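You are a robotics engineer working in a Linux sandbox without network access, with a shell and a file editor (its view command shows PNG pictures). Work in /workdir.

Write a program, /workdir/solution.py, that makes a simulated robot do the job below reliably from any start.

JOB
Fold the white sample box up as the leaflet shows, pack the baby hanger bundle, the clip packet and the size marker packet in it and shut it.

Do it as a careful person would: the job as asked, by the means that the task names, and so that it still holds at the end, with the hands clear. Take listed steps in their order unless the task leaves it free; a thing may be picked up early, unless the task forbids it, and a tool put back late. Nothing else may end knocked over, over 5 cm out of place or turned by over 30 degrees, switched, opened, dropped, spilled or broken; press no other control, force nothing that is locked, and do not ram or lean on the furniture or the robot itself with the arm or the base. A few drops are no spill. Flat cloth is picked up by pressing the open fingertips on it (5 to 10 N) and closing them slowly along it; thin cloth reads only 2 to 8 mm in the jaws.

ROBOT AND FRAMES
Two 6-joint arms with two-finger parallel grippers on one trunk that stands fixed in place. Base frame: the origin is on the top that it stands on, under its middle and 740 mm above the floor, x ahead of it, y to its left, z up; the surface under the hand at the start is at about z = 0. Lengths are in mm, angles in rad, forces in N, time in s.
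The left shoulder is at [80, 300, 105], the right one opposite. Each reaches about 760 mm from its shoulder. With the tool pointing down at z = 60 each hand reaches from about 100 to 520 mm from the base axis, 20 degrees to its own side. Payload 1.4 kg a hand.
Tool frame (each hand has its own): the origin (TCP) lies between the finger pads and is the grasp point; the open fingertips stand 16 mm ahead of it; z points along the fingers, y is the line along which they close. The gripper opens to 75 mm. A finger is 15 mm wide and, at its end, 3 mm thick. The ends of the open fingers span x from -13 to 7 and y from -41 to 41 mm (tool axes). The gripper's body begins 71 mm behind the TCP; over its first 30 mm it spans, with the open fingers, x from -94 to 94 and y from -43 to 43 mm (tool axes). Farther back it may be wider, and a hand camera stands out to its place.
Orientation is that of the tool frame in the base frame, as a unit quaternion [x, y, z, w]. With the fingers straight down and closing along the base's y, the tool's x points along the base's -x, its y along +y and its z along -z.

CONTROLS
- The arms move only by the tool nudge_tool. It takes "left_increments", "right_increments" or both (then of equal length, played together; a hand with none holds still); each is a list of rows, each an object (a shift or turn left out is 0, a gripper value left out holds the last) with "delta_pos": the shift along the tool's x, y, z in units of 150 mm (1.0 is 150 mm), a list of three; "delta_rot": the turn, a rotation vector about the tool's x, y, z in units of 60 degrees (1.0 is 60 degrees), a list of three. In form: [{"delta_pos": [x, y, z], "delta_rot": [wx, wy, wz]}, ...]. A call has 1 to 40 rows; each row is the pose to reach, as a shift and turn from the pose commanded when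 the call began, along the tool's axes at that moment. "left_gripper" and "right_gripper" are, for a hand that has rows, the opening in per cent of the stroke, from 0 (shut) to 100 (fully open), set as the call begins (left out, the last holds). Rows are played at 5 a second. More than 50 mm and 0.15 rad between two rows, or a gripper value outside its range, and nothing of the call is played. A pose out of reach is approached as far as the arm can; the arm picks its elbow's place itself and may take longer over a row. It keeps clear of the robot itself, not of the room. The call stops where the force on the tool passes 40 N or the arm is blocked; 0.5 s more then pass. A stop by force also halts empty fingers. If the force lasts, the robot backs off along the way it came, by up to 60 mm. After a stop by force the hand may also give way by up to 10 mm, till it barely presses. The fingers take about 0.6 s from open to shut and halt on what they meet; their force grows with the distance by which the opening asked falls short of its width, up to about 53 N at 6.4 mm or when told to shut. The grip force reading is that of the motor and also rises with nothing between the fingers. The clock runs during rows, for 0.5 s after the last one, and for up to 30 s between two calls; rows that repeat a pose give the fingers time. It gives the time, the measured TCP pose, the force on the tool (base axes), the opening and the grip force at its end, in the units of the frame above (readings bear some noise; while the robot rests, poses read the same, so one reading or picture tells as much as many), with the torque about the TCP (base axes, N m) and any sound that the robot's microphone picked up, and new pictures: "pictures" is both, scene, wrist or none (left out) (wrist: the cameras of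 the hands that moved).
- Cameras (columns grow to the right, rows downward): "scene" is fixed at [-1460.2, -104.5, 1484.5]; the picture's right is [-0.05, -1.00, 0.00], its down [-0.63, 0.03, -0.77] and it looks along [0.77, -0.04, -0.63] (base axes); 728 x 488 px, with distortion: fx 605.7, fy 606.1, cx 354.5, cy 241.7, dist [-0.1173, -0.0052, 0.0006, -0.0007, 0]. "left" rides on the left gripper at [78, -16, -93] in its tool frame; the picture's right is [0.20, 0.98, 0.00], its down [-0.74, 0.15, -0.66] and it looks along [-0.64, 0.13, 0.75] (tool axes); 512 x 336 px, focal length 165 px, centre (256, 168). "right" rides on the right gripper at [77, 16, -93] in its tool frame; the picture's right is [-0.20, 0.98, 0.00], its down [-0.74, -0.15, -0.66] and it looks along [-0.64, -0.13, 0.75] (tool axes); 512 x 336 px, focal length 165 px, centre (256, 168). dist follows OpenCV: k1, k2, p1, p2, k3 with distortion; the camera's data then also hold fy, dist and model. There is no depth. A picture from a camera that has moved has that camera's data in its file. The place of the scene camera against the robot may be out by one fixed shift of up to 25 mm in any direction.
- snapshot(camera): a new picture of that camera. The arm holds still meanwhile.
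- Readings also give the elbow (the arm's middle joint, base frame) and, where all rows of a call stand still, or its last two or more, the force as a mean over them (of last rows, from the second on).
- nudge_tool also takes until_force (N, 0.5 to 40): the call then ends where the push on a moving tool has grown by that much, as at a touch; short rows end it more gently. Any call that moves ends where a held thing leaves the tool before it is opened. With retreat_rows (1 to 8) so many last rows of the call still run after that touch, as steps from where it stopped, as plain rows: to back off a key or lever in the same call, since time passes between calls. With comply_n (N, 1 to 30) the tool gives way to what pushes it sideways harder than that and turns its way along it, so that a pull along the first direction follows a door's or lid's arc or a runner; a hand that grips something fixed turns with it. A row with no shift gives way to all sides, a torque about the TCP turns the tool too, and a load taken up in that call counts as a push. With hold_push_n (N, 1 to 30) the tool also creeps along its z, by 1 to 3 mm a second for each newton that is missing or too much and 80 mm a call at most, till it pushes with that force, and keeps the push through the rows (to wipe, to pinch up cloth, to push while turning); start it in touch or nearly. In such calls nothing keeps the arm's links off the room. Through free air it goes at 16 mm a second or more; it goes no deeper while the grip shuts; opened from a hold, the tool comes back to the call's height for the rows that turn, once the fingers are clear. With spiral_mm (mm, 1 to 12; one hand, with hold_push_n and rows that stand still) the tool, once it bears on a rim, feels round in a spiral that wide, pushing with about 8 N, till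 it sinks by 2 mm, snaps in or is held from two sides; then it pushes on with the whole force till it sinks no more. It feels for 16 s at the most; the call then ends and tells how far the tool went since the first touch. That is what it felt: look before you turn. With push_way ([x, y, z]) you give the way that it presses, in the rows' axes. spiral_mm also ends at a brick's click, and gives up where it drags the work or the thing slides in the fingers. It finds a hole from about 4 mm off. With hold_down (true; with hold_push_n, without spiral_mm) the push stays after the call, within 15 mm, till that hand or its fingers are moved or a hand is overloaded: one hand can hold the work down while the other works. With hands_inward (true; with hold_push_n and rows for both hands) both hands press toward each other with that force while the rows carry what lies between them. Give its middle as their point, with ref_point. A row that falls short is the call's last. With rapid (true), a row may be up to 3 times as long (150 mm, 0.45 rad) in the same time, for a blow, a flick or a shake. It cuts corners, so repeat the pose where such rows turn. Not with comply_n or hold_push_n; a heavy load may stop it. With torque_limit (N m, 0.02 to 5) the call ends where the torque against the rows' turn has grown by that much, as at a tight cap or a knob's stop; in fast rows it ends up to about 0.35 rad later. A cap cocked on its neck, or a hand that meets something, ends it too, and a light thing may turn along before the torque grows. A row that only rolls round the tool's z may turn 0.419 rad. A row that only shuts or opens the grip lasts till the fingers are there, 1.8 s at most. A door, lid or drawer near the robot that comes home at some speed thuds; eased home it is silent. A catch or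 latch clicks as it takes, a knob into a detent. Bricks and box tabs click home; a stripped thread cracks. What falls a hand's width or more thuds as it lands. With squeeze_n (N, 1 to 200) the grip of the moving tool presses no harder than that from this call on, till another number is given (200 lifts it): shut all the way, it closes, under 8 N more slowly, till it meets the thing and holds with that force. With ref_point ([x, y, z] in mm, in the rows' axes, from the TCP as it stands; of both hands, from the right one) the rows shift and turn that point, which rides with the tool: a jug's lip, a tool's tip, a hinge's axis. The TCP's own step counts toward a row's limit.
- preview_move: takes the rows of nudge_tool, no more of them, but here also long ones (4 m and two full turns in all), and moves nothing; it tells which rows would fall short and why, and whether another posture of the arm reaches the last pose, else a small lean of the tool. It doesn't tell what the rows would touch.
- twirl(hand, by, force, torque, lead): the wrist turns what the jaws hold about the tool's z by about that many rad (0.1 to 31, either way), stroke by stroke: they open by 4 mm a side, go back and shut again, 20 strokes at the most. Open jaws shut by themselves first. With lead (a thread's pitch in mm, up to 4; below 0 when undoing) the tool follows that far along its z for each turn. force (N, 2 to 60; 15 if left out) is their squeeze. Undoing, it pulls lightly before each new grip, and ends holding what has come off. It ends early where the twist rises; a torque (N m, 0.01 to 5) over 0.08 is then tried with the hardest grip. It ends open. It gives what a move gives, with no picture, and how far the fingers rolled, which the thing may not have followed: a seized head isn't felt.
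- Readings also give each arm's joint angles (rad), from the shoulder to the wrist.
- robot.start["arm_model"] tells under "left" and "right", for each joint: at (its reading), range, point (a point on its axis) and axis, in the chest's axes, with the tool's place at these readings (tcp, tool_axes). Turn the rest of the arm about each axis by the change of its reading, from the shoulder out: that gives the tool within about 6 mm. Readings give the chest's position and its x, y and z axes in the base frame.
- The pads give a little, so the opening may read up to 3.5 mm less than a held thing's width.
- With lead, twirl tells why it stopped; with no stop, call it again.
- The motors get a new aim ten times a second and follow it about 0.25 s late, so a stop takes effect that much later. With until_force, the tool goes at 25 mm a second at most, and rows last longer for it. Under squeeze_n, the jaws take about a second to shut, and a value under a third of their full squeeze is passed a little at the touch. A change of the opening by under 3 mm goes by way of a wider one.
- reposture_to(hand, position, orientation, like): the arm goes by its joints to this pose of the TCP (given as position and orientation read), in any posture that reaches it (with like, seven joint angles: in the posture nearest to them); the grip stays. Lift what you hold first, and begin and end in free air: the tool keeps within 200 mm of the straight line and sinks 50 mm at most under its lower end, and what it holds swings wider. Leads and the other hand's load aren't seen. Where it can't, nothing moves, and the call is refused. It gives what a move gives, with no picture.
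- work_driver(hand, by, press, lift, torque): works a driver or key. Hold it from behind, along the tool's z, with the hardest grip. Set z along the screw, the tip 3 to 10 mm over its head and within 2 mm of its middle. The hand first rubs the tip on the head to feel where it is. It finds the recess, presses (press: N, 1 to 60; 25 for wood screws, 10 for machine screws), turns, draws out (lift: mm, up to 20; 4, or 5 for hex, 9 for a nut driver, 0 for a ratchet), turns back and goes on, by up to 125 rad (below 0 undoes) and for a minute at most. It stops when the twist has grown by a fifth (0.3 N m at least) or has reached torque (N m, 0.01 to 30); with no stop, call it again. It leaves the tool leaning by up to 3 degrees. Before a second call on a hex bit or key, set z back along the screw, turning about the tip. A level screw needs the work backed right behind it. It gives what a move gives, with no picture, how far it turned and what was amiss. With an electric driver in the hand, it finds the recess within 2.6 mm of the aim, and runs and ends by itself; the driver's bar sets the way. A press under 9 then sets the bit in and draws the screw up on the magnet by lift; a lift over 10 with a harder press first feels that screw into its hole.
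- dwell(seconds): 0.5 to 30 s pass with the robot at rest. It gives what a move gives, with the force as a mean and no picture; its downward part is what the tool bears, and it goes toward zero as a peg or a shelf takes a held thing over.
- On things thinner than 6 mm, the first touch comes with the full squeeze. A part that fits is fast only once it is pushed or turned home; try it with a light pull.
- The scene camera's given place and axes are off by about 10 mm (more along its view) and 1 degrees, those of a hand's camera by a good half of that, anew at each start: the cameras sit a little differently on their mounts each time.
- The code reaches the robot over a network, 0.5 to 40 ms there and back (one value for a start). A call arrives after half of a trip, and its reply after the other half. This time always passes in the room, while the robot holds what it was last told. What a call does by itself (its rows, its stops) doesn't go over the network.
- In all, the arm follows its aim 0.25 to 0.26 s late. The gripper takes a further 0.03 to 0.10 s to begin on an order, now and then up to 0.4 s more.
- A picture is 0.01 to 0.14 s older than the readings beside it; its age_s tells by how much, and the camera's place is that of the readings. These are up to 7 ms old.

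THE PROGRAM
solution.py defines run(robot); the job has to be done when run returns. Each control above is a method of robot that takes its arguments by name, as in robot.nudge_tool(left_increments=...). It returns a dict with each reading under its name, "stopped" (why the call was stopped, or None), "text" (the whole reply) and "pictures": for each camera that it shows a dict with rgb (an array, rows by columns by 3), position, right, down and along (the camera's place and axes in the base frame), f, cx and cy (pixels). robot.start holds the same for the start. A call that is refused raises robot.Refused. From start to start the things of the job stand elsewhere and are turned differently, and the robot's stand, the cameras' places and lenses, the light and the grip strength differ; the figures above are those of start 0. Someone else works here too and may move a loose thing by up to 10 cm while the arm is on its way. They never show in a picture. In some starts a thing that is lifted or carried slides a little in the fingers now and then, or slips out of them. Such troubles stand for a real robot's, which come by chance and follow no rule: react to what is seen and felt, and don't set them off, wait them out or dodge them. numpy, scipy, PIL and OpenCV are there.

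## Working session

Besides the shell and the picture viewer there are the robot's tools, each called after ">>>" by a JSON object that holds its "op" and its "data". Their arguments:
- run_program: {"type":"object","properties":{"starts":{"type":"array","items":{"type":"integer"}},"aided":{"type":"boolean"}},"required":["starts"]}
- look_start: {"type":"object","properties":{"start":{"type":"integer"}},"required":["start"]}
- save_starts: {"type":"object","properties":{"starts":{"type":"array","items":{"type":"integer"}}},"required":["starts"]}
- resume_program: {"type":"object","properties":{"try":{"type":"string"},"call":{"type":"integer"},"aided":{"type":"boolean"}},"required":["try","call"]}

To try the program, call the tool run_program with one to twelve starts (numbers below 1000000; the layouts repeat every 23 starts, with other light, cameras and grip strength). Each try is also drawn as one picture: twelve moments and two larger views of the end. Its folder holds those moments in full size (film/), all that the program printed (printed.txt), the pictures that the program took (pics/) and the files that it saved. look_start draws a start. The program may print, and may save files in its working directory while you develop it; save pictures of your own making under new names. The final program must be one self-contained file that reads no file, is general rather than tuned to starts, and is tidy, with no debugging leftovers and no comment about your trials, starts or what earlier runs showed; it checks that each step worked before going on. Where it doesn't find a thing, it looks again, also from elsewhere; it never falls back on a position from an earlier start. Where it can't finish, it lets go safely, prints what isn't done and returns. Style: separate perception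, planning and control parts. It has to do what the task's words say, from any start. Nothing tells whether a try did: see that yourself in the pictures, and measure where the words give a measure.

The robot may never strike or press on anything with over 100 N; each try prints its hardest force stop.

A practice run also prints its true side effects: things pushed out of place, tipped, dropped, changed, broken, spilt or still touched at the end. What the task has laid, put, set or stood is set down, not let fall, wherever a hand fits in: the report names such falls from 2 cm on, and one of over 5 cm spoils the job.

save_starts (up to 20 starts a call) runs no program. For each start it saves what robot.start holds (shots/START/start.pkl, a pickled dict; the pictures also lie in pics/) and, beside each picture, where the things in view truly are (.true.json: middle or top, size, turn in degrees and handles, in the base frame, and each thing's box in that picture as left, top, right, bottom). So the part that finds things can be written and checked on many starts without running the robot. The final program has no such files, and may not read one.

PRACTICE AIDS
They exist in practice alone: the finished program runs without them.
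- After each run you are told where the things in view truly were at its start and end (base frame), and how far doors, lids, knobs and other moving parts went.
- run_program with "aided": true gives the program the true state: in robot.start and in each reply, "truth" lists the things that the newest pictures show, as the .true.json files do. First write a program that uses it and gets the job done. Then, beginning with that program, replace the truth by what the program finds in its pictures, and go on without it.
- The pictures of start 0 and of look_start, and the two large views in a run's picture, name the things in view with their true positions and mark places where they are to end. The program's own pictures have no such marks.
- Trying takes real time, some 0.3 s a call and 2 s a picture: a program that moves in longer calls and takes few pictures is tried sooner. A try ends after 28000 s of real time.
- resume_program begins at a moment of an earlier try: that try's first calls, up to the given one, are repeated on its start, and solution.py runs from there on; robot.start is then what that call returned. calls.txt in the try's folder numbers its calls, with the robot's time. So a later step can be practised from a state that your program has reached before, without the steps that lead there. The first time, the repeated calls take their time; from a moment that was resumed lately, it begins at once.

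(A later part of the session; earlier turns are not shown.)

```bash
cd /workdir && cat src/g_job.py
```

```text
# ======================================================================================
# The job
# ======================================================================================

FRONT_PLACE = work_place(497, -85, 47)
BACK_PLACE = work_place(520, -65, 50)
WING_PLACE = work_place(700, -85, 50)
TUCK_PLACE = work_place(600, -45, 30)
PACKING_PLACE = work_place(535, -35, 30)
CLOSING_PLACE = work_place(440, -20, 27)
PARKING_PLACE = work_place(150, 225, 0)
RELAY_PLACE = work_place(125, 140, 0)
READY = dict.fromkeys(CREASES, 90.0) | {'back wall': SWING_REST, 'lid': 0.0}


class Job:
    def __init__(self, rig):
        self.rig, self.world = rig, rig.world
        self.eyes = Eyes(rig)
        self.hands = Hands(rig, self.eyes)
        self.moves = []

    def steps(self):
        return [('find the box and the things', self.find_all), ('make room for the box', self.make_room),
                ('fold the sides up', self.fold_sides), ('crease the inner wall', self.crease_inner_wall),
                ('fold the front ears in', self.fold_front_ears), ('fold the front wall up', self.fold_front_wall),
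                ('roll the inner wall over', self.lock_front), ('fold the back ears in', self.fold_back_ears),
                ('fold the wings', self.fold_wings), ('fold the tuck', self.fold_tuck),
                ('fold the back wall up', self.fold_back_wall), ('pack the things', self.pack),
                ('shut the lid', self.shut)]

    def angle(self, name):
        return unrolled(self.world.box, name).angles[name]

    def attempt(self, action):
        """Do an action. After a trouble the hands let go, and another way is preferred. Tells whether it went through."""
        try:
            action()
        except Failure as trouble:
            print(f'trying again, as {trouble}')
            self.hands.shunned.append(self.hands.chosen)
            self.hands.let_go()
            return False
        return True

    def repeat(self, done, action, check, tries):
        """Repeat an action, and a look at what it did, till a condition holds. Tells whether it came to that."""
        for _ in range(tries):
            if done():
                break
            if self.attempt(action):
                self.hands.shunned.clear()
            if not self.attempt(check):
                check()
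        return done()

    def until(self, done, action, check, tries):
        if not self.repeat(done, action, check, tries):
            raise Failure(f'{tries} tries did not do it')

    def fold(self, name, wanted, action, tries, watch=(), slack=0):
        """Repeat an action till a crease is seen to be folded by an angle; after two tries a little less will do."""
        def check():
            self.eyes.look(dict.fromkeys(watch, 20) | {name: 60})

        self.repeat(lambda: self.angle(name) >= wanted, action, check, 2)
        self.until(lambda: self.angle(name) >= wanted - slack, action, check, tries - 2)

    def bring(self, wanted, actions):
        """Slide the box to where some actions are in reach."""
        world = self.world
        goal = choose_place(world, world.box, wanted, actions)
        self.until(lambda: np.all(np.less(gap(world.box.place, goal), (16, 5))), lambda: self.hands.slide(goal),
                   self.eyes.look, 8)

    def find_all(self):
        self.eyes.survey()
        for name in ITEMS:
            if not self.eyes.spot(name, self.eyes.surveyed):
                self.eyes.search(name)

    def footprints(self):
        """The box as it lies and at the places where it will lie next, each with a margin."""
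        box, later = self.world.box, dict.fromkeys(SIDES + FRONT, 90.0)
        if box.angles['back wall'] > 10:
            return [(box.folded({'back wall': 0.0}), 15.0)]
        if box.angles['front wall'] < 45:
            return [(box, 15.0), (Box(FRONT_PLACE), 35.0)]
        return [(box, 15.0), (Box(WING_PLACE, later), 50.0), (Box(TUCK_PLACE, later), 40.0),
                (Box(PACKING_PLACE, READY).swung(0), 65.0)]

    def move_item(self, name, packing=False):
        """One move that brings a thing into the box, or else to a spot from which the right hand can do that."""
        world, arms = self.world, self.rig.arms
        start, box = world.items[name], world.box if packing else Box(PACKING_PLACE, READY)
        if packing and packing_cost(world, name, start, box) < POOR + 3 * self.moves.count(name):
            self.hands.rest(arms['left'])
            return self.hands.transfer(arms['right'], name, packed_places(box, name))
        self.moves += [name] * packing
        sights = [card_sight(view, world.errors) for view in self.eyes.surveyed if view.hand]
        spots = parking_places(world, sights, name, self.footprints(), RELAY_PLACE if packing else PARKING_PLACE, box)
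        costs = {hand: transfer_choice(world, hand, name, start, *spots).best(world, alone=True)[0] for hand in HANDS}
        hand = min(HANDS, key=lambda each: min(costs[each], 2 * POOR) + np.linalg.norm(start[:3, 3] - ARM_BASE[each]) / 50)
        self.hands.rest(arms[other_hand(hand)])
        if costs[hand] < POOR or costs[hand] < min(3 * POOR, drag_choice(world, hand, name).best(world)[0]):
            return self.hands.transfer(arms[hand], name, *spots)
        return self.hands.drag(arms[hand], name)

    def make_room(self, fetch=False):
        """Park the things that lie in the box's way; with fetch also those that the box would cut off."""
        def clear(name):
            points = self.world.item_points(name)
            beyond_box = apply(inverse(self.world.box.place), points)[:, 1].max() < -100
            return not (fetch and beyond_box) and all(box_distance(points, box).min() > margin - 10
                                                      for box, margin in self.footprints())

        for name in ITEMS:
            self.until(lambda: clear(name), lambda: self.move_item(name), lambda: None, 6)
        self.hands.rest(self.hands.left)

    def lift(self, name, least):
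        self.fold(name, least, lambda: self.hands.stroke(name), 8, slack=4)

    def fold_sides(self):
        """Lift the sides that are in reach, so that the box can be slid by them to where the rest is in reach."""
        costs = {name: lifting_cost(self.world, self.world.box, name) for name in SIDES}
        self.lift(min(SIDES, key=costs.get), 48)
        self.bring(FRONT_PLACE, sides_choices)
        for name in sorted(SIDES, key=self.angle):
            self.lift(name, 48)
        for name in SIDES:
            self.fold(name, 84, lambda: self.hands.bend_side(name), 4, slack=2)

    def crease_inner_wall(self):
        def stroke():
            self.bring(FRONT_PLACE, front_choices)
            self.hands.stroke('inner wall')

        self.fold('inner wall', 55, stroke, 9, slack=2)

    def fold_ears(self, names):
        for name in names[::-1]:
            self.fold(name, 79, lambda: self.hands.bend_ear(name), 6, slack=4)

    def fold_front_ears(self):
        self.eyes.look(dict.fromkeys(FRONT_EARS, 30))
        self.fold_ears(FRONT_EARS)

    def fold_front_wall(self):
        self.fold('front wall', 12, self.hands.break_front, 4, ['inner wall'])
        self.fold('front wall', 38, self.hands.raise_front, 4, ['inner wall'], slack=4)

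    def lock_front(self):
        """The tabs are heard to click home, and the front wall is then seen to stay up."""
        def roll():
            if self.angle('front wall') < 30:
                self.fold_front_wall()
            self.hands.roll_inner_wall()

        def check():
            clicked = self.world.box.locked
            self.eyes.look({'front wall': 60} | ({} if clicked else {'inner wall': 45}))
            if self.angle('front wall') > (68 if clicked else 82):
                self.hands.expect(LATCHED)
                self.eyes.look()

        self.until(lambda: self.world.box.locked, roll, check, 6)

    def fold_back_ears(self):
        self.eyes.look(dict.fromkeys(BACK_EARS, 30))
        self.bring(BACK_PLACE, lambda box: ears_choices(box, BACK_EARS) + [pin_choice(box)])
        self.fold_ears(BACK_EARS)
        self.hands.rest(self.hands.left)

    def fold_wings(self):
        self.make_room(fetch=True)
        self.bring(WING_PLACE, lambda box: [choice(box, name) for name in WINGS for choice in (stroke_choice, wing_choice)])
        for name in WINGS[::-1]:
            self.lift(name, 46)
            self.fold(name, 86, lambda: self.hands.bend_wing(name), 4, slack=2)

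    def fold_tuck(self):
        self.bring(TUCK_PLACE, lambda box: [stroke_choice(box, 'tuck')])
        self.lift('tuck', 55)

    def fold_back_wall(self):
        self.bring(PACKING_PLACE, raising_choices)
        self.fold('back wall', 22, self.hands.raise_lid, 5, slack=6)

    def packed(self, name, slack):
        """Whether a thing lies on the floor of the box, where it leaves room for the wings and the tuck."""
        x, y = apply(inverse(self.world.box.place), self.world.item_points(name))[:, :2].T
        return np.abs(x).max() < 104 + slack and y.min() > -79 - slack and y.max() < 87 + slack

    def pack(self):
        for name in ITEMS:
            move = functools.partial(self.move_item, name, packing=True)
            self.until(lambda: self.packed(name, 7), move, lambda: None, 8)
            self.repeat(lambda: self.packed(name, 0), move, lambda: None, 1)
            self.until(lambda: self.packed(name, 7), move, lambda: None, 4)

    def tuck_lid_in(self):
        hands, eyes = self.hands, self.eyes
        if self.world.box.swing > SWING_REST + 20:
            hands.let_go()
            eyes.look({'back wall': 60, 'lid': 45, 'tuck': 45})
        if self.world.box.swing < 14:
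            self.fold_back_wall()
        if self.world.box.swing < 100:
            self.bring(CLOSING_PLACE, closing_choices)
        if self.world.box.swing < SWING_OVER:
            hands.push_lid()
            eyes.look({'lid': 12})
        holding = hands.straddle_hinge()
        eyes.look({'lid': 12})
        hands.tuck_in(holding)

    def shut(self):
        world, spans = self.world, {'lid': 21, 'tuck': 54}
        self.until(lambda: tuck_inside(world.box), self.tuck_lid_in, lambda: self.eyes.look(spans), 4)
        self.hands.press_lid()
        self.eyes.look({'lid': 21})
        self.until(lambda: world.box.swing > 173, self.hands.press_lid, lambda: self.eyes.look({'lid': 21}), 2)

    def withdraw(self):
        self.hands.let_go()
        for arm in self.rig.arms.values():
            with contextlib.suppress(Failure):
                self.hands.rest(arm)


def run(robot):
    job = Job(Rig(robot, World()))
    steps = job.steps()
    for index, (_, step) in enumerate(steps):
        try:
            step()
        except Failure as trouble:
            print(f'Gave up, as {trouble}. Not done: {", ".join(what for what, _ in steps[index:])}.')
            break
    job.withdraw()
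```

```bash
cd /workdir && cat src/f_skills.py
```

```text
# ======================================================================================
# Control: what the hands do to the box and the things
# ======================================================================================

TOUCH = 4.0
FIRST_STROKE, LAST_STROKE = 25.0, 58.0


class Hands:
    """Single actions. Each ends with the hand clear of the box, and notes what it expects to have done."""

    def __init__(self, rig, eyes):
        self.rig, self.eyes, self.world = rig, eyes, rig.world
        self.left, self.right = rig.arms['left'], rig.arms['right']
        self.chosen, self.shunned, self.pin_spot = None, [], None

    def choose(self, choice, alone=False):
        """The best way to do an action; the last way chosen before a trouble is shunned for a while."""
        cost, option = choice.best(self.world, alone=alone, shunned=self.shunned)
        if cost >= 1000:
            raise Failure(f'the {choice.hand} hand cannot reach where it is needed')
        self.chosen = repr(option)
        return option

    def approach(self, tool, opening):
        self.right.travel(tool, opening)
        self.eyes.glance('right')

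    def expect(self, angles):
        self.world.box = self.world.box.folded(angles)

    def pinch(self):
        """Shut the right hand on card."""
        self.right.stay(opening=0, hold=3)
        if not 0.8 < self.right.opening < 8:
            raise Failure('the jaws did not shut on the card')

    def back_off(self, arm):
        """Let go of whatever a hand holds or presses on, and draw it back."""
        if arm.pushing:
            arm.stay()
        if arm.tool[2, 3] < 110:
            arm.stay(opening=min(STROKE, arm.opening + 22), hold=2)
            ways = [shift(z=up) @ arm.aim @ shift(z=-back) for up, back in ((25, 45), (0, 50), (0, 30), (0, 10))]
            arm.move(next((way for way in ways if joint_margin(joints_for(arm.hand, way)) > 2), arm.aim), speed=70)

    def let_go(self):
        """After a trouble: draw the hands back as far as they will go. A fingertip on the flat lid may stay."""
        for arm in (self.right, self.left):
            if arm is self.right or arm.opening > 2 or arm.tool[2, 3] > 30:
                with contextlib.suppress(Failure):
                    self.back_off(arm)

    def lift_off(self, arm):
        if arm.pushing:
            arm.stay()
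        if arm.tool[2, 3] < 40:
            arm.move(shift(z=35) @ arm.aim)

    def rest(self, arm):
        if travel_cost(rest_posture(arm.hand), arm.goal) > 0.05:
            self.lift_off(arm)
            arm.travel(rest_posture(arm.hand), STROKE)

    def pin(self):
        """The left hand presses on the flat lid and stays there."""
        arm, (spot, pitch) = self.left, self.pin_spot
        tool = reaching('left', apply(self.world.box.place, (*spot, CARD)), pitch)
        if gap(tool, arm.tool)[0] > 20:
            self.lift_off(arm)
            arm.travel(shift(z=30) @ tool, 0)
            arm.move(shift(z=-8) @ tool, speed=35)
        arm.move(tool, push=(-PIN_FORCE * Z, FINGERTIP), hold=1)

    def pin_for(self, choice):
        """Pin the box, out of the way of an action of the right hand. Gives the best way to do that action."""
        world = self.world
        if not self.left.pushing or choice.best(world)[0] > choice.best(world, alone=True)[0] + 1:
            self.pin_spot = self.choose(pin_choice(world.box).leaving_room(world, choice, 10), alone=True)
            self.pin()
        return self.choose(choice)

    def persist(self, action, *arguments, **options):
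        """Go on with a move of the right hand that is stopped only because card snaps or slides along its fingers."""
        pinned = self.left.pushing
        for _ in range(9):
            with contextlib.suppress(Stopped):
                if pinned and not self.left.pushing:
                    self.pin()
                return action(*arguments, **options)
        raise Stopped('the right hand is stopped again and again')

    def level(self, style, crease, tilt, opening):
        """Tilt the pressing hand till both fingertips bear, or the outer one would miss a flat edge. Gives the tilt."""
        arm, last = self.right, 0.0
        for _ in range(6):
            arm.move(style.stroking(crease, tilt, opening), push=style.pressing(PRESS, opening), hold=1)
            force, moment = crease[:3, :3].T @ arm.force, 1000 * crease[:3, :3].T @ arm.moment
            balance = (moment[0] - FINGERTIP[2] * force[1]) / max(force[2], 5.0) / (opening / 2 + 1.5)
            if -0.7 < balance < 0.55 or last * balance < 0:
                break
            tilt, last = tilt + 0.7 * np.sign(balance), balance
        return tilt

    def roll_up(self, style, crease, length, now, top):
        """One fingertip presses by a crease, the other takes the panel's edge, and the hand rolls inward.
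        Tells whether the edge stayed on the finger. On flat card the jaws close no further than is needed for that,
        or they would drag the box along."""
        arm, span, flat = self.right, length * cosd(now), now < 15
        opening, tilt = min(STROKE, span + 12 + min(now, 8)), -2.7 * flat
        asked = span - (10 if top <= FIRST_STROKE else 18) if flat else 0.0
        push, held = style.pressing(PRESS, span), False
        arm.stay(opening=opening)
        arm.land(style.stroking(crease, tilt, opening), crease[:3, 1])
        with contextlib.suppress(Stopped):
            if flat:
                tilt = self.level(style, crease, tilt, opening)
            else:
                arm.stay(push=push)
            self.persist(arm.move, style.stroking(crease, tilt, span + (2 if flat else -8)), opening=asked, squeeze=17,
                         push=push, hold=5)
            if flat and arm.opening > asked + 1.5:
                tilt = FIRST_STROKE
                arm.move([style.stroking(crease, angle, span + 2) for angle in (2, 8, tilt)], spin=25, push=push)
            held = arm.opening > asked + 1.2
            while held and tilt < (top if arm.opening > 12 else 38):
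                tilt = min(top if arm.opening > 12 else 38, tilt + 20)
                arm.move(style.stroking(crease, tilt, arm.opening + 2, -1), spin=25, push=push)
                held = arm.opening > asked + 1.2
            if held:
                self.rig.wait(2)
            if held and arm.opening < 12:
                tilt = -3
                arm.move(style.stroking(crease, tilt, 3), spin=25, push=(-TOUCH * Z, FINGERTIP))
            arm.stay(push=style.pressing(TOUCH, arm.opening))
        if not held:
            arm.move(style.tool(crease, -3, 10, tilt, arm.opening), speed=70, hold=1)
        arm.move(style.tool(crease, -3, 9, tilt, STROKE), opening=STROKE, speed=70, hold=1)
        above = 25 if top <= FIRST_STROKE else length + 20
        arm.move([style.tool(crease, -5, 25, 0.7 * tilt, STROKE), style.tool(crease, -3, above, 0, STROKE)])
        return held

    def stroke(self, name):
        """Lift a lying panel further. A short stroke first raises the edge of flat card, so that it can be taken well."""
        box, length = unrolled(self.world.box, name), PANELS[name].length
        style, crease, now = self.choose(stroke_choice(box, name)), box.crease(name), box.angles[name]
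        self.approach(style.tool(crease, -3, 22 + length * sind(now), 0, STROKE), STROKE)
        raised = now >= 7 or any(self.roll_up(style, crease, length, 0, FIRST_STROKE) for _ in range(3))
        held = raised and self.roll_up(style, crease, length, max(now, 8), LAST_STROKE)
        self.world.box = box.folded({name: now + 6 if not held else 35 if now < 15 else max(now + 5, 58)})

    def take_panel(self, style, name, radius):
        """Grip a raised panel with the fingers in line with it. Gives the angle at which it is then held."""
        box, length = self.world.box, PANELS[name].length
        now, crease = box.angles[name], box.crease(name)
        angle = max(now, min(now + 22, 72))
        self.approach(style.holding(crease, angle, length + 24), 34 + 2 * length * sind(angle - now) / 1.5)
        self.right.move(style.holding(crease, angle, radius), speed=60)
        self.pinch()
        return angle

    def leave_panel(self, style, name, angle):
        self.expect({name: angle})
        self.right.stay(opening=24, hold=1)
        self.right.move(style.holding(self.world.box.crease(name), angle, PANELS[name].length + 28))

    def bend_side(self, name):
        """Fold a raised side far over, so that it stands upright when it has sprung back."""
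        arm, crease = self.right, self.world.box.crease(name)
        style = self.choose(side_choice(self.world.box, name))
        first = self.take_panel(style, name, SIDE_GRIP)
        over = SIDE_OVER + (6 if first > 76 else 0)
        arm.move([style.holding(crease, first + share * (over - first), SIDE_GRIP, 4 * share)
                  for share in np.linspace(0.2, 1, 5)], push=(-3 * Z, FINGERTIP), hold=1)
        self.rig.wait(8)
        arm.move([style.holding(crease, angle, SIDE_GRIP) for angle in np.linspace(over, 86, 4)[1:]])
        self.leave_panel(style, name, 86)

    def bend_wing(self, name):
        arm, crease = self.right, self.world.box.crease(name)
        style = self.choose(wing_choice(self.world.box, name))
        first = self.take_panel(style, name, WING_GRIP)
        arm.move([style.holding(crease, angle, WING_GRIP) for angle in np.linspace(first, 90 + WING_TILT, 5)[1:]],
                 spin=25, push=(-3 * Z, FINGERTIP))
        arm.move(wing_pressed(style, crease), opening=WING_OPENING, speed=25, push=(-9 * Z, FINGERTIP), hold=3)
        self.rig.wait(6)
        arm.move([style.holding(crease, angle, WING_GRIP) for angle in (135, 115, 95)])
        self.leave_panel(style, name, 91)

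    def bend_ear(self, name):
        arm, box = self.right, self.world.box
        way, now = self.pin_for(ear_choice(box, name)), box.angles[name]
        first, final = now + way.askew, way.end == EAR_OVER
        self.approach(way.tool(box, name, now, -14, way.askew), 40 + way.askew)
        arm.move(way.tool(box, name, now, 28, way.askew), speed=60)
        arm.move(way.tool(box, name, first), opening=0, hold=1)
        self.pinch()
        arm.move([way.tool(box, name, angle) for angle in np.linspace(first, way.end + 2, 8)[1:]], hold=1)
        if final:
            self.rig.wait(9 if now > 68 else 5)
        rest = max(ear_rest(way.end), first)
        arm.move([way.tool(box, name, angle) for angle in np.linspace(way.end, rest, 4)[1:]])
        arm.stay(opening=20, hold=1)
        arm.move(way.tool(box, name, rest, -16))
        self.expect({name: rest})

    def break_front(self):
        """Bend the front wall's crease for the first time, as in a stroke."""
        arm, box = self.right, self.world.box
        style, crease, inward = self.pin_for(break_choice(box)), box.crease('front wall'), box.place[:3, 1]
        self.approach(style.tool(crease, behind_inner_wall(box), 72, 0, STROKE), STROKE)
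        arm.move(style.tool(crease, behind_inner_wall(box), 20, 0, STROKE), speed=60)
        arm.move(style.tool(crease, 5, 10, 0, STROKE), speed=60, push=(1.5 * inward, FINGERTIP))
        arm.move(style.tool(crease, -7, 1.5, 0, STROKE), speed=40, push=(2 * inward - 2 * Z, FINGERTIP))
        push = style.pressing(PRESS + 1, 63)
        arm.stay(push=push)
        self.persist(arm.move, style.stroking(crease, 0, 63), opening=0, squeeze=16, push=push, hold=6)
        with contextlib.suppress(Stopped):
            for tilt, hold in ((19, 0), (31, 0), (42, 12)):
                if arm.opening > 48:
                    arm.move(style.stroking(crease, tilt, arm.opening + 2), spin=25, push=push, hold=hold)
            if arm.opening > 48:
                arm.move(style.stroking(crease, 20, arm.opening + 2), push=style.pressing(8, 63))
            arm.stay(push=style.pressing(2, 63))
        arm.move(style.tool(crease, -3, 6, 18, STROKE), opening=STROKE, hold=2)
        arm.move([style.tool(crease, 8, 14, 10, STROKE), style.tool(crease, 22, 95, 5, STROKE)])
        self.expect({'front wall': 20})

    def raise_front(self):
        """Stand the front wall up against the ears by its inner wall."""
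        arm, box = self.right, self.world.box
        style, steps, force = self.pin_for(front_choice(box)), front_raising(box), np.zeros(3)
        self.approach(holding_front(style, box, *steps[0], 66), 60)
        arm.move(holding_front(style, box, *steps[0]), speed=60)
        self.pinch()
        for step in steps[1:]:
            force = arm.follow(holding_front(style, box, *step), force, 6, speed=50, spin=25)
        arm.stay(push=(force, FINGERTIP))
        self.rig.wait(6)
        arm.move([holding_front(style, box, 68, 126), holding_front(style, box, 48, 112)], speed=50)
        arm.stay(opening=24, hold=1)
        arm.move(holding_front(style, box, 48, 112, 72))
        self.expect({'front wall': 47, 'wall top': 8, 'inner wall': 56})

    def roll_inner_wall(self):
        """Push the inner wall over the ears, squeeze the double wall and press on it till the tabs click home."""
        arm, box = self.right, self.world.box
        style, crease, force = self.pin_for(roll_choice(box)), box.crease('front wall'), np.zeros(3)
        first, *steps = rolling(box)
        self.approach(shift(z=30) @ style.tool(crease, *first), first[-1])
        arm.move(style.tool(crease, *first), speed=60)
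        for *place, width in steps:
            jaws = {'speed': 50} if abs(width - arm.opening) < 2 else {'speed': 25, 'opening': width * (width > 10)}
            force = self.persist(arm.follow, style.tool(crease, *place, width), force, 15, style.inner(width), hold=2, **jaws)
        self.rig.clicks = 0
        if apply(arm.tool, FINGERTIP)[2] < 48 and 5 < arm.opening < 24:
            self.press_wall_top(style)
        self.persist(arm.stay, opening=40, hold=2)
        arm.move(shift(z=65) @ arm.aim)
        self.expect(LATCHED if self.rig.clicks else {'front wall': 55, 'wall top': 35, 'inner wall': 75})

    def press_wall_top(self, style):
        """With the double wall between the jaws, the gripper's body presses on it till both tabs have clicked home and
        its creases have set. The pads would take the load by their friction, so they hold it lightly and are levered up."""
        arm, box, asked = self.right, self.world.box, DOUBLE_WALL - 0.8
        for _ in range(7):
            self.persist(arm.stay, opening=24, hold=1)
            self.persist(arm.move, [straddling(style, box, 24, 25, 0.2), straddling(style, box, 24, 25, 1)], speed=60)
            self.persist(arm.move, straddling(style, box, 10, 22, 1), opening=asked, hold=6)
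            for force, lever, hold in ((18, 0, 2), (27, 20, 3), (30, 45, 6), (30, 70, 10)):
                if self.rig.clicks < 2:
                    self.persist(arm.stay, push=(-force * Z, PALM - lever * X), hold=hold)
            asked = np.clip(asked + np.clip(DOUBLE_WALL - arm.opening, -0.6, 0.6), 7.5, DOUBLE_WALL)
            if self.rig.clicks >= 2:
                self.persist(arm.stay, opening=13, push=(-30 * Z, PALM - 20 * X), hold=38)
            elif arm.opening < DOUBLE_WALL:
                self.persist(arm.stay, squeeze=3, push=(-30 * Z, PALM - 45 * X), hold=10)
            self.persist(arm.move, shift(z=9) @ arm.aim, hold=1)
            if self.rig.clicks >= 2:
                break

    def take_wall(self, style, name):
        box = self.world.box
        self.approach(wall_tool(style, box, name, 84), 36 + max(0.0, 72 - box.angles[name]))
        self.right.move(wall_tool(style, box, name), speed=60)
        self.pinch()

    def slide(self, goal):
        """Slide the box by one of its sides toward a place, as far as one grip will take it."""
        box = self.world.box
        self.rest(self.left)
        name, style, route = plan_carry(self.world, box, box_route(self.world, box, goal))
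        self.take_wall(style, name)
        self.right.move([wall_tool(style, box.moved(place), name) for place in route], speed=70, spin=20, hold=1)
        self.world.box = box.moved(route[-1])
        self.right.stay(opening=28, hold=1)
        self.right.move(wall_tool(style, self.world.box, name, 86))

    def swing_lid(self, way, last):
        """The left fingers go under the lid and push it over."""
        box, force = self.world.box, np.zeros(3)
        first = swing_under(box)
        for swing in [*np.linspace(first, last, int((last - first) / 12) + 2), last]:
            self.world.box = box.swung(max(swing, box.swing))
            normal = self.world.box.panel('lid')[:3, 2]
            force = self.left.follow(way.tool(box, swing), normal * (force @ normal), 6, ways=(normal,), speed=90, hold=1)

    def get_under_lid(self, way):
        """The right hand tips the box, so that the left fingers can pass under the lying lid."""
        box = self.world.box
        name, style = self.choose(tipping_choice(box), alone=True)
        self.take_wall(style, name)
        self.left.travel(way.tool(box, swing_under(box), 70), 0)
        self.right.move(wall_tool(style, tipped(box), name), speed=30, spin=12, hold=2)
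        self.left.move(way.tool(box, swing_under(box)), speed=60, hold=1)
        self.right.move(wall_tool(style, tipped(box, 4), name), speed=30, spin=12, hold=1)
        self.right.stay(opening=28, hold=1)
        self.right.move(wall_tool(style, box, name, 95))

    def raise_lid(self):
        """Fold the back wall up by the lid while the right hand presses on the floor, and let it spring back."""
        world, box = self.world, self.world.box
        self.rest(self.left)
        ways = lid_choice(box, SWING_RAISED)
        tool = floor_tool(box, self.choose(floor_press_choice(box).leaving_room(world, ways, 45), alone=True))
        way = ways.best(world.with_arm('right', tool, 45))[1]
        self.get_under_lid(way)
        self.right.travel(shift(z=80) @ tool, 0)
        self.right.move(shift(z=20) @ tool)
        self.right.move(shift(z=-5) @ tool, speed=35)
        self.right.move(tool, push=(-PRESS * Z, FINGERTIP))
        self.swing_lid(way, SWING_RAISED)
        self.rig.wait(6)
        world.box = box = box.swung(SWING_REST)
        self.left.move([way.tool(box, swing) for swing in np.linspace(SWING_RAISED, swing_under(box), 6)[1:]], speed=90)
        self.left.move(way.tool(box, swing_under(box), 75), speed=70)
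        self.right.stay()
        self.right.move(shift(z=80) @ tool)

    def push_lid(self):
        """The left hand swings the lid over while the right one keeps the box from sliding, and stays on it."""
        box = self.world.box
        style, way = self.choose(stop_choice(box)), self.choose(lid_choice(box, SWING_OVER), alone=True)
        self.approach(stop_tool(style, box, 35), 0)
        self.right.move(stop_tool(style, box), speed=50)
        self.left.travel(way.tool(box, swing_under(box), 70), 0)
        self.swing_lid(way, SWING_OVER - 6)
        self.right.move(stop_tool(style, box, 35), speed=50)
        self.world.box = box.swung(SWING_OVER)

    def straddle_hinge(self):
        """The right hand holds the lid while the left one changes over to the hinge, and stays there."""
        box, backward = self.world.box, self.world.box.place[:3, 1]
        slant, style = self.choose(takeover_choice(box)), self.choose(astride_choice(box), alone=True)
        self.right.travel(lid_touch(box, slant, 30), 0)
        self.right.move(lid_touch(box, slant, -3), speed=50, push=(-Z, FINGERTIP))
        if box_distance(apply(self.left.tool, FINGERTIP), box) < 25:
            self.left.move(shift(*45 * Z + 30 * backward) @ self.left.aim, speed=70)
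        self.world.box = box = box.swung(SWING_BEND)
        self.right.move(lid_touch(box, slant), speed=50, push=(-1.5 * Z, FINGERTIP))
        self.left.travel(shift(*20 * backward + 25 * Z) @ astride(style, box), ASTRIDE_OPENING)
        force, tip = np.zeros(3), style.inner(ASTRIDE_OPENING)
        for back, up in ((8, 10), (-3, 5), (-3, 0)):
            force = self.left.follow(shift(*back * backward + up * Z) @ astride(style, box), force, 5, tip, speed=40, hold=1)
        self.right.move(lid_touch(box, slant, 40), speed=30)
        self.hold_lid(style, box, force - 2 * Z)
        return style

    def hold_lid(self, style, box, force):
        """The left hand, astride the hinge, presses the lid down to where a box has it. Gives the force for that."""
        for _ in range(2):
            force = self.left.follow(astride(style, box), force, 14, style.inner(ASTRIDE_OPENING), (Z,), speed=30, hold=1)
        return force

    def tuck_in(self, holding):
        """The right hand pushes the tuck back till it hangs inside the front wall, and both hands lower the lid."""
        box, backward = self.world.box, self.world.box.place[:3, 1]
        style, push, press = self.choose(tuck_choice(box)), np.zeros(3), -3 * Z - 3 * backward
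        stop = apply(self.left.tool, holding.outer(ASTRIDE_OPENING))
        self.right.travel(tuck_tool(style, box, 20), TUCK_OPENING)
        for step in tucking(box):
            slid = (apply(self.left.tool, holding.outer(ASTRIDE_OPENING)) - stop) @ backward
            for _ in range(2):
                push = self.right.follow(shift(*slid * backward) @ tuck_tool(style, step), push, 12, style.outer(TUCK_OPENING),
                                         (backward, Z), speed=40, hold=1)
            if step.swing > SWING_BENT:
                press = self.hold_lid(holding, step, press)
        self.right.move(shift(*-45 * backward + 25 * Z) @ self.right.aim, speed=50)
        self.world.box = step.folded({'tuck': 97.0})

    def press_lid(self):
        """Press the lid home, and keep it there for a while, so that its crease sets."""
        arm, box = self.right, self.world.box
        style = self.choose(press_choice(box))
        arm.travel(lid_pressed(style, box, 25), LID_OPENING)
        arm.move(lid_pressed(style, box), speed=40, push=(-2 * Z, FINGERTIP))
        if box_distance(apply(self.left.tool, FINGERTIP), box) < 25:
            self.left.move(shift(*25 * box.place[:3, 1] + 50 * Z) @ self.left.aim, speed=60)
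        self.world.box = box = box.folded({'tuck': 90.0}).swung(180)
        arm.move(lid_pressed(style, box), speed=25, push=(-5 * Z, FINGERTIP), hold=1)
        arm.stay(push=(-14 * Z, FINGERTIP), hold=1)
        self.rig.wait(8)
        arm.stay()
        arm.move(shift(z=55) @ arm.aim, speed=40)

    def hover(self, arm, name, targets, dislikes):
        """Go above a thing and look at it, till the hand stands right for it. Gives the grip and the target."""
        world = self.world
        for _ in range(4):
            before = world.items[name]
            style, index = self.choose(transfer_choice(world, arm.hand, name, before, targets, dislikes))
            arm.travel(item_tool(arm.hand, style, name, before, HOVER), item_opening(name))
            self.eyes.check(arm.hand, name)
            if np.all(np.less(gap(before, world.items[name]), (14, 12))):
                return style, targets[index]
        raise Failure(f'the {name} does not stay where it is seen')

    def transfer(self, arm, name, targets, dislikes=None):
        """Pick a thing up and set it down at one of the targets."""
        world, item = self.world, ITEMS[name]
        style, target = self.hover(arm, name, targets, dislikes)
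        start, tool = world.items[name], functools.partial(item_tool, arm.hand, style, name)
        arm.move([tool(start, 32), tool(start)], speed=70, hold=1)
        arm.stay(opening=0, squeeze=25, hold=6)

        def check_hold():
            if not item.width / 2 - 1.5 < arm.opening < item.width + 12:
                raise Failure(f'the {name} is not in the hand')

        check_hold()
        arm.move(tool(start, HOVER), speed=90)
        check_hold()
        load = apply(inverse(tool(np.eye(4))), outline_points(item.shape, 40.0) * (1, 1, 0))
        arm.travel(tool(target, HOVER), load=load)
        check_hold()
        world.items[name] = target
        arm.move(tool(target), speed=60, hold=1)
        arm.stay(opening=arm.opening + 13, hold=2)
        arm.move(tool(target, HOVER), speed=90)
        arm.stay(opening=STROKE, hold=1)
        self.eyes.check(arm.hand, name)

    def drag(self, arm, name):
        """Draw a thing nearer that lies too far off to be gripped."""
        world = self.world
        self.eyes.inspect(arm.hand, name)
        (point, way), *slant = self.choose(drag_choice(world, arm.hand, name))
        arm.travel(reaching(arm.hand, point + 45 * Z, *slant), 0)
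        arm.move(reaching(arm.hand, point, *slant), speed=50, push=(-3 * Z, FINGERTIP), hold=1)
        arm.move([reaching(arm.hand, point + share * way, *slant) for share in (0.5, 1)], speed=50,
                 push=(1.5 * unit(way) - 6 * Z, FINGERTIP))
        arm.move(reaching(arm.hand, point + way + 55 * Z, *slant))
        world.items[name] = shift(*way) @ world.items[name]
        self.eyes.inspect(arm.hand, name)
```

```bash
cd /workdir; for s in 23 29 30 32 33 35 36 38 40 44 45; do echo -n "$s: "; grep -a "== " runs/071_start$s/full.txt | tail -3 | cut -c1-40| tr '\n' ' ' ; tail -1 runs/071_start$s/full.txt | cut -c1-10; done
```

```text
23: 777 == 10 fold the back wall up t1311 811 == 11 pack the things t1377 866 == 12 shut the lid t1506 1015 sim 1
29: 799 == 10 fold the back wall up t1352 833 == 11 pack the things t1416 901 == 12 shut the lid t1563 1131 sim 2
30: 744 == 10 fold the back wall up t1295 791 == 11 pack the things t1386 846 == 12 shut the lid t1521 1020 sim 1
32: 776 == 10 fold the back wall up t1328 811 == 11 pack the things t1395 883 == 12 shut the lid t1557 1104 sim 1
33: 841 == 10 fold the back wall up t1438 885 == 11 pack the things t1515 1061 == 12 shut the lid t1936 1141 sim 2
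35: 786 == 10 fold the back wall up t1354 820 == 11 pack the things t1418 875 == 12 shut the lid t1540 1175 sim 2
36: 756 == 10 fold the back wall up t1284 800 == 11 pack the things t1363 855 == 12 shut the lid t1494 1094 sim 1
38: 862 == 10 fold the back wall up t1432 896 == 11 pack the things t1498 989 == 12 shut the lid t1680 1183 sim 1
40: 809 == 10 fold the back wall up t1372 843 == 11 pack the things t1436 896 == 12 shut the lid t1551 1173 sim 1
44: 864 == 10 fold the back wall up t1412 898 == 11 pack the things t1479 955 == 12 shut the lid t1585 1020 sim 1
45: 759 == 10 fold the back wall up t1283 806 == 11 pack the things t1367 889 == 12 shut the lid t1546 1015 sim 1
```

```bash
cd /workdir && n=$(grep -n "SWING_REST" src/c_planning.py | head -1 | cut -d: -f1); grep -n "^def \|^class \|^[A-Z_, ]* = " src/c_planning.py | cut -c1-110 | tail -75
```

```text
379:def choose_place(world, box, wanted, actions, without=()):
399:def box_route(world, box, goal, without=()):
419:PALM = np.array([-90.0, 0.0, -71.0])
420:PRESS = 20.0
421:LEANS = (-30, -15, 0, 15, 30)
422:GRIP_PLACES = ({name: (-55, -28, 0, 28, 55) for name in SIDES + ('tuck',)} | {name: (-22, 0, 22) for name 
426:class Style(NamedTuple):
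458:def styles(name, leans=LEANS):
462:def reaching(hand, point, pitch, roll=0.0):
468:def unrolled(box, name):
475:def stroke_choice(box, name):
486:SIDE_OVER, SIDE_GRIP = 147.0, 30.0
489:def side_choice(box, name):
496:WING_OVER, WING_GRIP, WING_TILT = 162.0, 34.0, 46.0
497:WING_OPENING = (WING_GRIP * sind(WING_OVER) - 1.5 * cosd(WING_OVER) - 1.5) / sind(WING_TILT) - 3
500:def wing_pressed(style, crease):
506:def wing_choice(box, name):
513:EAR_OVER = 150.0
516:class EarWay(NamedTuple):
537:def ear_rest(most):
541:def ear_choice(box, name):
556:def ears_choices(box, names):
561:PIN_FORCE = 24.0
564:def pin_choice(box):
578:def behind_inner_wall(box):
584:def break_choice(box):
594:def holding_front(style, box, front, total, radius=24.0):
600:def front_raising(box):
604:def front_choice(box):
613:DOUBLE_WALL = 9.8
614:LATCHED = dict.fromkeys(FRONT + FRONT_EARS + SIDES, 89.5)
617:def rolling(box):
637:def straddling(style, box, opening, height, palm=0.0):
644:def roll_choice(box):
650:def sides_choices(box):
656:def front_choices(box):
664:def wall_tool(style, box, name, radius=34.0):
668:def wall_choice(box, name, later):
677:def plan_carry(world, box, route):
698:SWING_UNDER, SWING_RAISED, SWING_REST = 8.0, 84.0, 30.0
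699:SWING_OVER, SWING_BEND, SWING_BENT, SWING_IN = 140.0, 151.0, 155.0, 168.0
700:TUCK_BENT = 110.0
703:class LidWay(NamedTuple):
718:def swing_under(box):
723:def lid_choice(box, last):
732:def tipped(box, angle=15.0):
738:def tipping_choice(box):
746:def floor_tool(box, option):
750:def floor_press_choice(box):
758:def raising_choices(box):
762:def stop_tool(style, box, off=0.0):
767:def stop_choice(box):
773:def lid_touch(box, slant, off=0.0):
778:def takeover_choice(box):
785:ASTRIDE_OPENING, ASTRIDE_TILT = 58.0, 32.0
788:def astride(style, box):
795:def astride_choice(box):
803:TUCK_OPENING, TUCK_TOUCH = 50.0, 34.0
806:def tuck_tool(style, box, off=0.0):
813:def tucking(box):
820:def tuck_choice(box):
827:LID_OPENING = 37.0
830:def lid_pressed(style, box, off=0.0):
837:def press_choice(box):
844:def tuck_inside(box):
850:def closing_choices(box):
859:PACKED = {'baby hanger bundle': [flat_pose(0, 21, 0)],
862:HOVER = 78.0
865:def packed_places(box, name):
869:def item_tool(hand, style, name, place, height=0.0):
878:def item_opening(name):
882:def transfer_choice(world, hand, name, start, targets, dislikes=None):
894:def packing_cost(world, name, start, box):
901:def parking_places(world, sights, name, boxes, centre, packing_box):
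926:def drag_choice(world, hand, name):
```

```bash
cd /workdir && sed -n 419,466p src/c_planning.py; sed -n 696,858p src/c_planning.py
```

```text
PALM = np.array([-90.0, 0.0, -71.0])
PRESS = 20.0
LEANS = (-30, -15, 0, 15, 30)
GRIP_PLACES = ({name: (-55, -28, 0, 28, 55) for name in SIDES + ('tuck',)} | {name: (-22, 0, 22) for name in WINGS}
               | {name: (-30, -15, 0, 15, 30) for name in FRONT})


class Style(NamedTuple):
    """How the jaws stand across a crease: how far along it, leaning along it, and which finger is the inner one."""
    along: float
    lean: float
    flip: int

    def tool(self, frame, y, z, tilt=0.0, opening=0.0):
        """The tool with its inner fingertip at (y, z) of a crease frame, tilted inward."""
        return (frame @ shift(self.along, y, z) @ turn(X, tilt) @ shift(y=opening / 2) @ turn(Y, self.lean)
                @ turn(Z, 180 * self.flip) @ DOWN @ shift(*-FINGERTIP))

    def stroking(self, crease, tilt, opening, y=-3.0):
        """The tool with its inner fingertip on the card beside a crease."""
        return self.tool(crease, y, CARD / 2, tilt, opening)

    def holding(self, crease, angle, radius, lead=0.0):
        """The tool in line with a panel, its fingertips at a distance from the crease."""
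        return self.tool(crease @ turn(X, angle - 90), -CARD / 2, radius, lead, CARD)

    def inner(self, opening):
        return FINGERTIP + (0, (1 if self.flip else -1) * opening / 2, 0)

    def outer(self, opening):
        return self.inner(-opening)

    def pressing(self, force, opening):
        return -force * Z, self.inner(opening)

    def dislike(self):
        return 0.01 * abs(self.lean) + 0.002 * abs(self.along)


def styles(name, leans=LEANS):
    return [Style(*each) for each in itertools.product(GRIP_PLACES[name], leans, (0, 1))]


def reaching(hand, point, pitch, roll=0.0):
    """The tool with its fingertips at a point, pitched outward from the arm's base."""
    bearing = np.degrees(np.arctan2(*(point - ARM_BASE[hand])[1::-1]))
    return shift(*point) @ turn(Z, bearing) @ turn(Y, -pitch) @ turn(Z, roll) @ DOWN @ shift(*-FINGERTIP)

# How far the lid has swung when the left fingers first bear it, when it is first raised and when it then rests; when
# the right hand takes it over, before and after the tuck is bent, and when the tuck is inside.
SWING_UNDER, SWING_RAISED, SWING_REST = 8.0, 84.0, 30.0
SWING_OVER, SWING_BEND, SWING_BENT, SWING_IN = 140.0, 151.0, 155.0, 168.0
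TUCK_BENT = 110.0


class LidWay(NamedTuple):
    """The shut left fingers on the back of the lid, pointing forward over the box and downward."""
    along: float
    yaw: float
    roll: float
    pitches: tuple

    def tool(self, box, swing, off=0.0):
        """With off, the fingertips are drawn back that far from under the lid."""
        box, pitch = box.swung(swing), np.interp(swing, (SWING_REST, SWING_OVER), self.pitches)
        x, y, z = apply(box.panel('lid'), (self.along, PANELS['lid'].length - 28 + off, -CARD / 2 - 0.3 * off))
        return (pose(box.place[:3, :3], (x, y, max(z, 27.0))) @ turn(Z, self.yaw) @ turn(X, pitch - 90)
                @ turn(Z, self.roll - 90) @ DOWN @ shift(*-FINGERTIP))


def swing_under(box):
    """The swing at which the left fingers pass safely under the lid's edge."""
    return max(box.swing - 14, SWING_UNDER)


def lid_choice(box, last):
    ways = itertools.product((30, 45, 60, 75), (15, 0, -15), (-100, -80, 80, 100), ((15, 10), (15, 25), (25, 25), (30, 35)))
    first, lid = swing_under(box), ('lid', 'tuck')
    return Choice('left', [LidWay(*each) for each in ways], lambda way: [
        Key(way.tool(box, first, 70), 0, box, lid),
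        *[Key(way.tool(box, swing), 0, box.swung(swing), lid) for swing in np.linspace(first, last, 5)]],
        lambda way: 0.01 * abs(way.yaw) + 0.003 * abs(way.along - 45) + 0.01 * abs(way.pitches[1] - 30))


def tipped(box, angle=15.0):
    """The box tipped forward about its front edge, which lifts the lid off the table."""
    edge = box.crease('front wall')
    return box.moved(edge @ turn(X, -angle) @ inverse(edge) @ box.place)


def tipping_choice(box):
    """The right hand grips a side and tips the box."""
    return Choice('right', [(name, style) for name in SIDES for style in styles(name)], lambda option: [
        Key(wall_tool(option[1], each, option[0], radius), opening, each, SIDES)
        for each, radius, opening in ((box, 95, 36), (box, 34, 36), (tipped(box), 34, 3))],
        lambda option: 0.01 * abs(option[1].lean) + 0.004 * abs(option[1].along))


def floor_tool(box, option):
    return reaching('right', apply(box.place, (*option[0], CARD)), *option[1:])


def floor_press_choice(box):
    """The right hand presses on the floor while the lid is first raised."""
    options = itertools.product(itertools.product((-55, -25), (-20, -40)), (-10, 0, 15), (0, 60, -60))
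    return Choice('right', options, lambda option: [
        Key(shift(z=80) @ floor_tool(box, option), 0, box),
        Key(floor_tool(box, option), 0, box.swung(SWING_RAISED), (), (-PRESS * Z, FINGERTIP))])


def raising_choices(box):
    return [tipping_choice(box), floor_press_choice(box), lid_choice(box, SWING_RAISED)]


def stop_tool(style, box, off=0.0):
    """The shut fingers stand before the front wall as a stop, and lean away from the lid's path."""
    return style.tool(box.crease('front wall'), 5 + off, 22 + off, -32)


def stop_choice(box):
    over = box.swung(SWING_OVER)
    return Choice('right', [Style(*each) for each in itertools.product((-40, -60), LEANS, (0, 1))], lambda style: [
        Key(stop_tool(style, box, off), 0, over, FRONT + FRONT_EARS) for off in (0, 35)], Style.dislike)


def lid_touch(box, slant, off=0.0):
    """The right fingertips on the lid, near its front edge."""
    return reaching('right', apply(box.panel('lid'), (-50, PANELS['lid'].length - 28, -CARD / 2 - off)), *slant)


def takeover_choice(box):
    over, lower = box.swung(SWING_OVER), box.swung(SWING_BEND)
    return Choice('right', itertools.product((10, 20, 30, 45), (0, 40, -40, 80, -80)), lambda slant: [
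        Key(lid_touch(each, slant, off), 0, each) for each, off in ((over, 30), (over, 0), (lower, 0), (lower, 40))],
        lambda slant: 0.005 * (slant[0] + abs(slant[1])))


ASTRIDE_OPENING, ASTRIDE_TILT = 58.0, 32.0


def astride(style, box):
    """One left fingertip stands behind the back wall as a stop, and the other holds the lid down."""
    ahead = ASTRIDE_OPENING * cosd(ASTRIDE_TILT) - CARD / 2
    height = PANELS['back wall'].length + (ahead * sind(box.swing) + CARD / 2) / -cosd(box.swing)
    return style.tool(box.crease('back wall'), -ahead, height, -ASTRIDE_TILT, ASTRIDE_OPENING)


def astride_choice(box):
    bend, inside = box.swung(SWING_BEND), box.swung(SWING_IN)
    return Choice('left', [Style(10, lean, flip) for lean in LEANS for flip in (0, 1)], lambda style: [
        Key(shift(*20 * box.place[:3, 1] + 25 * Z) @ astride(style, bend), ASTRIDE_OPENING, bend),
        Key(astride(style, inside), ASTRIDE_OPENING, inside, ('lid', 'back wall') + BACK_EARS,
            (-10 * Z, style.inner(ASTRIDE_OPENING)))], Style.dislike)


TUCK_OPENING, TUCK_TOUCH = 50.0, 34.0


def tuck_tool(style, box, off=0.0):
    """The pad of the outer finger on the tuck's outer face, and the inner finger just above the lid."""
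    frame, tilt = box.crease('front wall'), np.interp(box.swing + box.angles['tuck'], (210, 255), (-12, -24))
    y, z = apply(inverse(frame) @ box.panel('tuck'), (0, TUCK_TOUCH, -CARD / 2 - off))[1:]
    return style.tool(frame, y - TUCK_OPENING * cosd(tilt), max(z, 65.0) - TUCK_OPENING * sind(tilt), tilt, TUCK_OPENING)


def tucking(box):
    """The states of the box while the tuck is pushed back, and then while the lid sinks with the tuck behind the wall."""
    swings = np.linspace(box.swing, SWING_BENT, 5)
    steps = [*zip(np.linspace(box.angles['tuck'], TUCK_BENT, 5), swings), (TUCK_BENT - 3, 162.0), (TUCK_BENT - 7, SWING_IN)]
    return [box.folded({'tuck': angle}).swung(swing) for angle, swing in steps]


def tuck_choice(box):
    steps = tucking(box.swung(SWING_BEND))
    return Choice('right', [Style(*each) for each in itertools.product((0, -20), (-20, -10, 0, 10, 20), (0, 1))], lambda style: [
        Key(tuck_tool(style, each, off), TUCK_OPENING, each, ('tuck', 'lid') + FRONT)
        for each, off in [(steps[0], 20)] + [(each, 0) for each in steps[::2]]], Style.dislike)


LID_OPENING = 37.0


def lid_pressed(style, box, off=0.0):
    """One fingertip on the lid, and the other above the top of the front wall."""
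    frame = box.crease('front wall')
    y, z = apply(inverse(frame) @ box.panel('lid'), (0, PANELS['lid'].length - 30, -CARD / 2))[1:]
    return style.tool(frame, y, z + off, 1 + max(0.0, 180 - box.swing), LID_OPENING)


def press_choice(box):
    inside, shut = (box.folded({'tuck': 90.0}).swung(swing) for swing in (SWING_IN, 180))
    return Choice('right', [Style(*each) for each in itertools.product((0, 30), LEANS, (0, 1))], lambda style: [
        Key(lid_pressed(style, inside, 25), LID_OPENING, inside),
        Key(lid_pressed(style, shut), LID_OPENING, shut, (), (-14 * Z, FINGERTIP))], Style.dislike)


def tuck_inside(box):
    """Whether the edge of the tuck is behind the front wall and below its top."""
    y, z = apply(inverse(box.place) @ box.panel('tuck'), (0, PANELS['tuck'].length, 0))[1:]
    return y > -93 and z < 60 and box.swing > SWING_BENT


def closing_choices(box):
    return [stop_choice(box), lid_choice(box, SWING_OVER), takeover_choice(box), astride_choice(box),
            tuck_choice(box), press_choice(box)]


# ======================================================================================
# Planning: the things to pack
# ======================================================================================
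```

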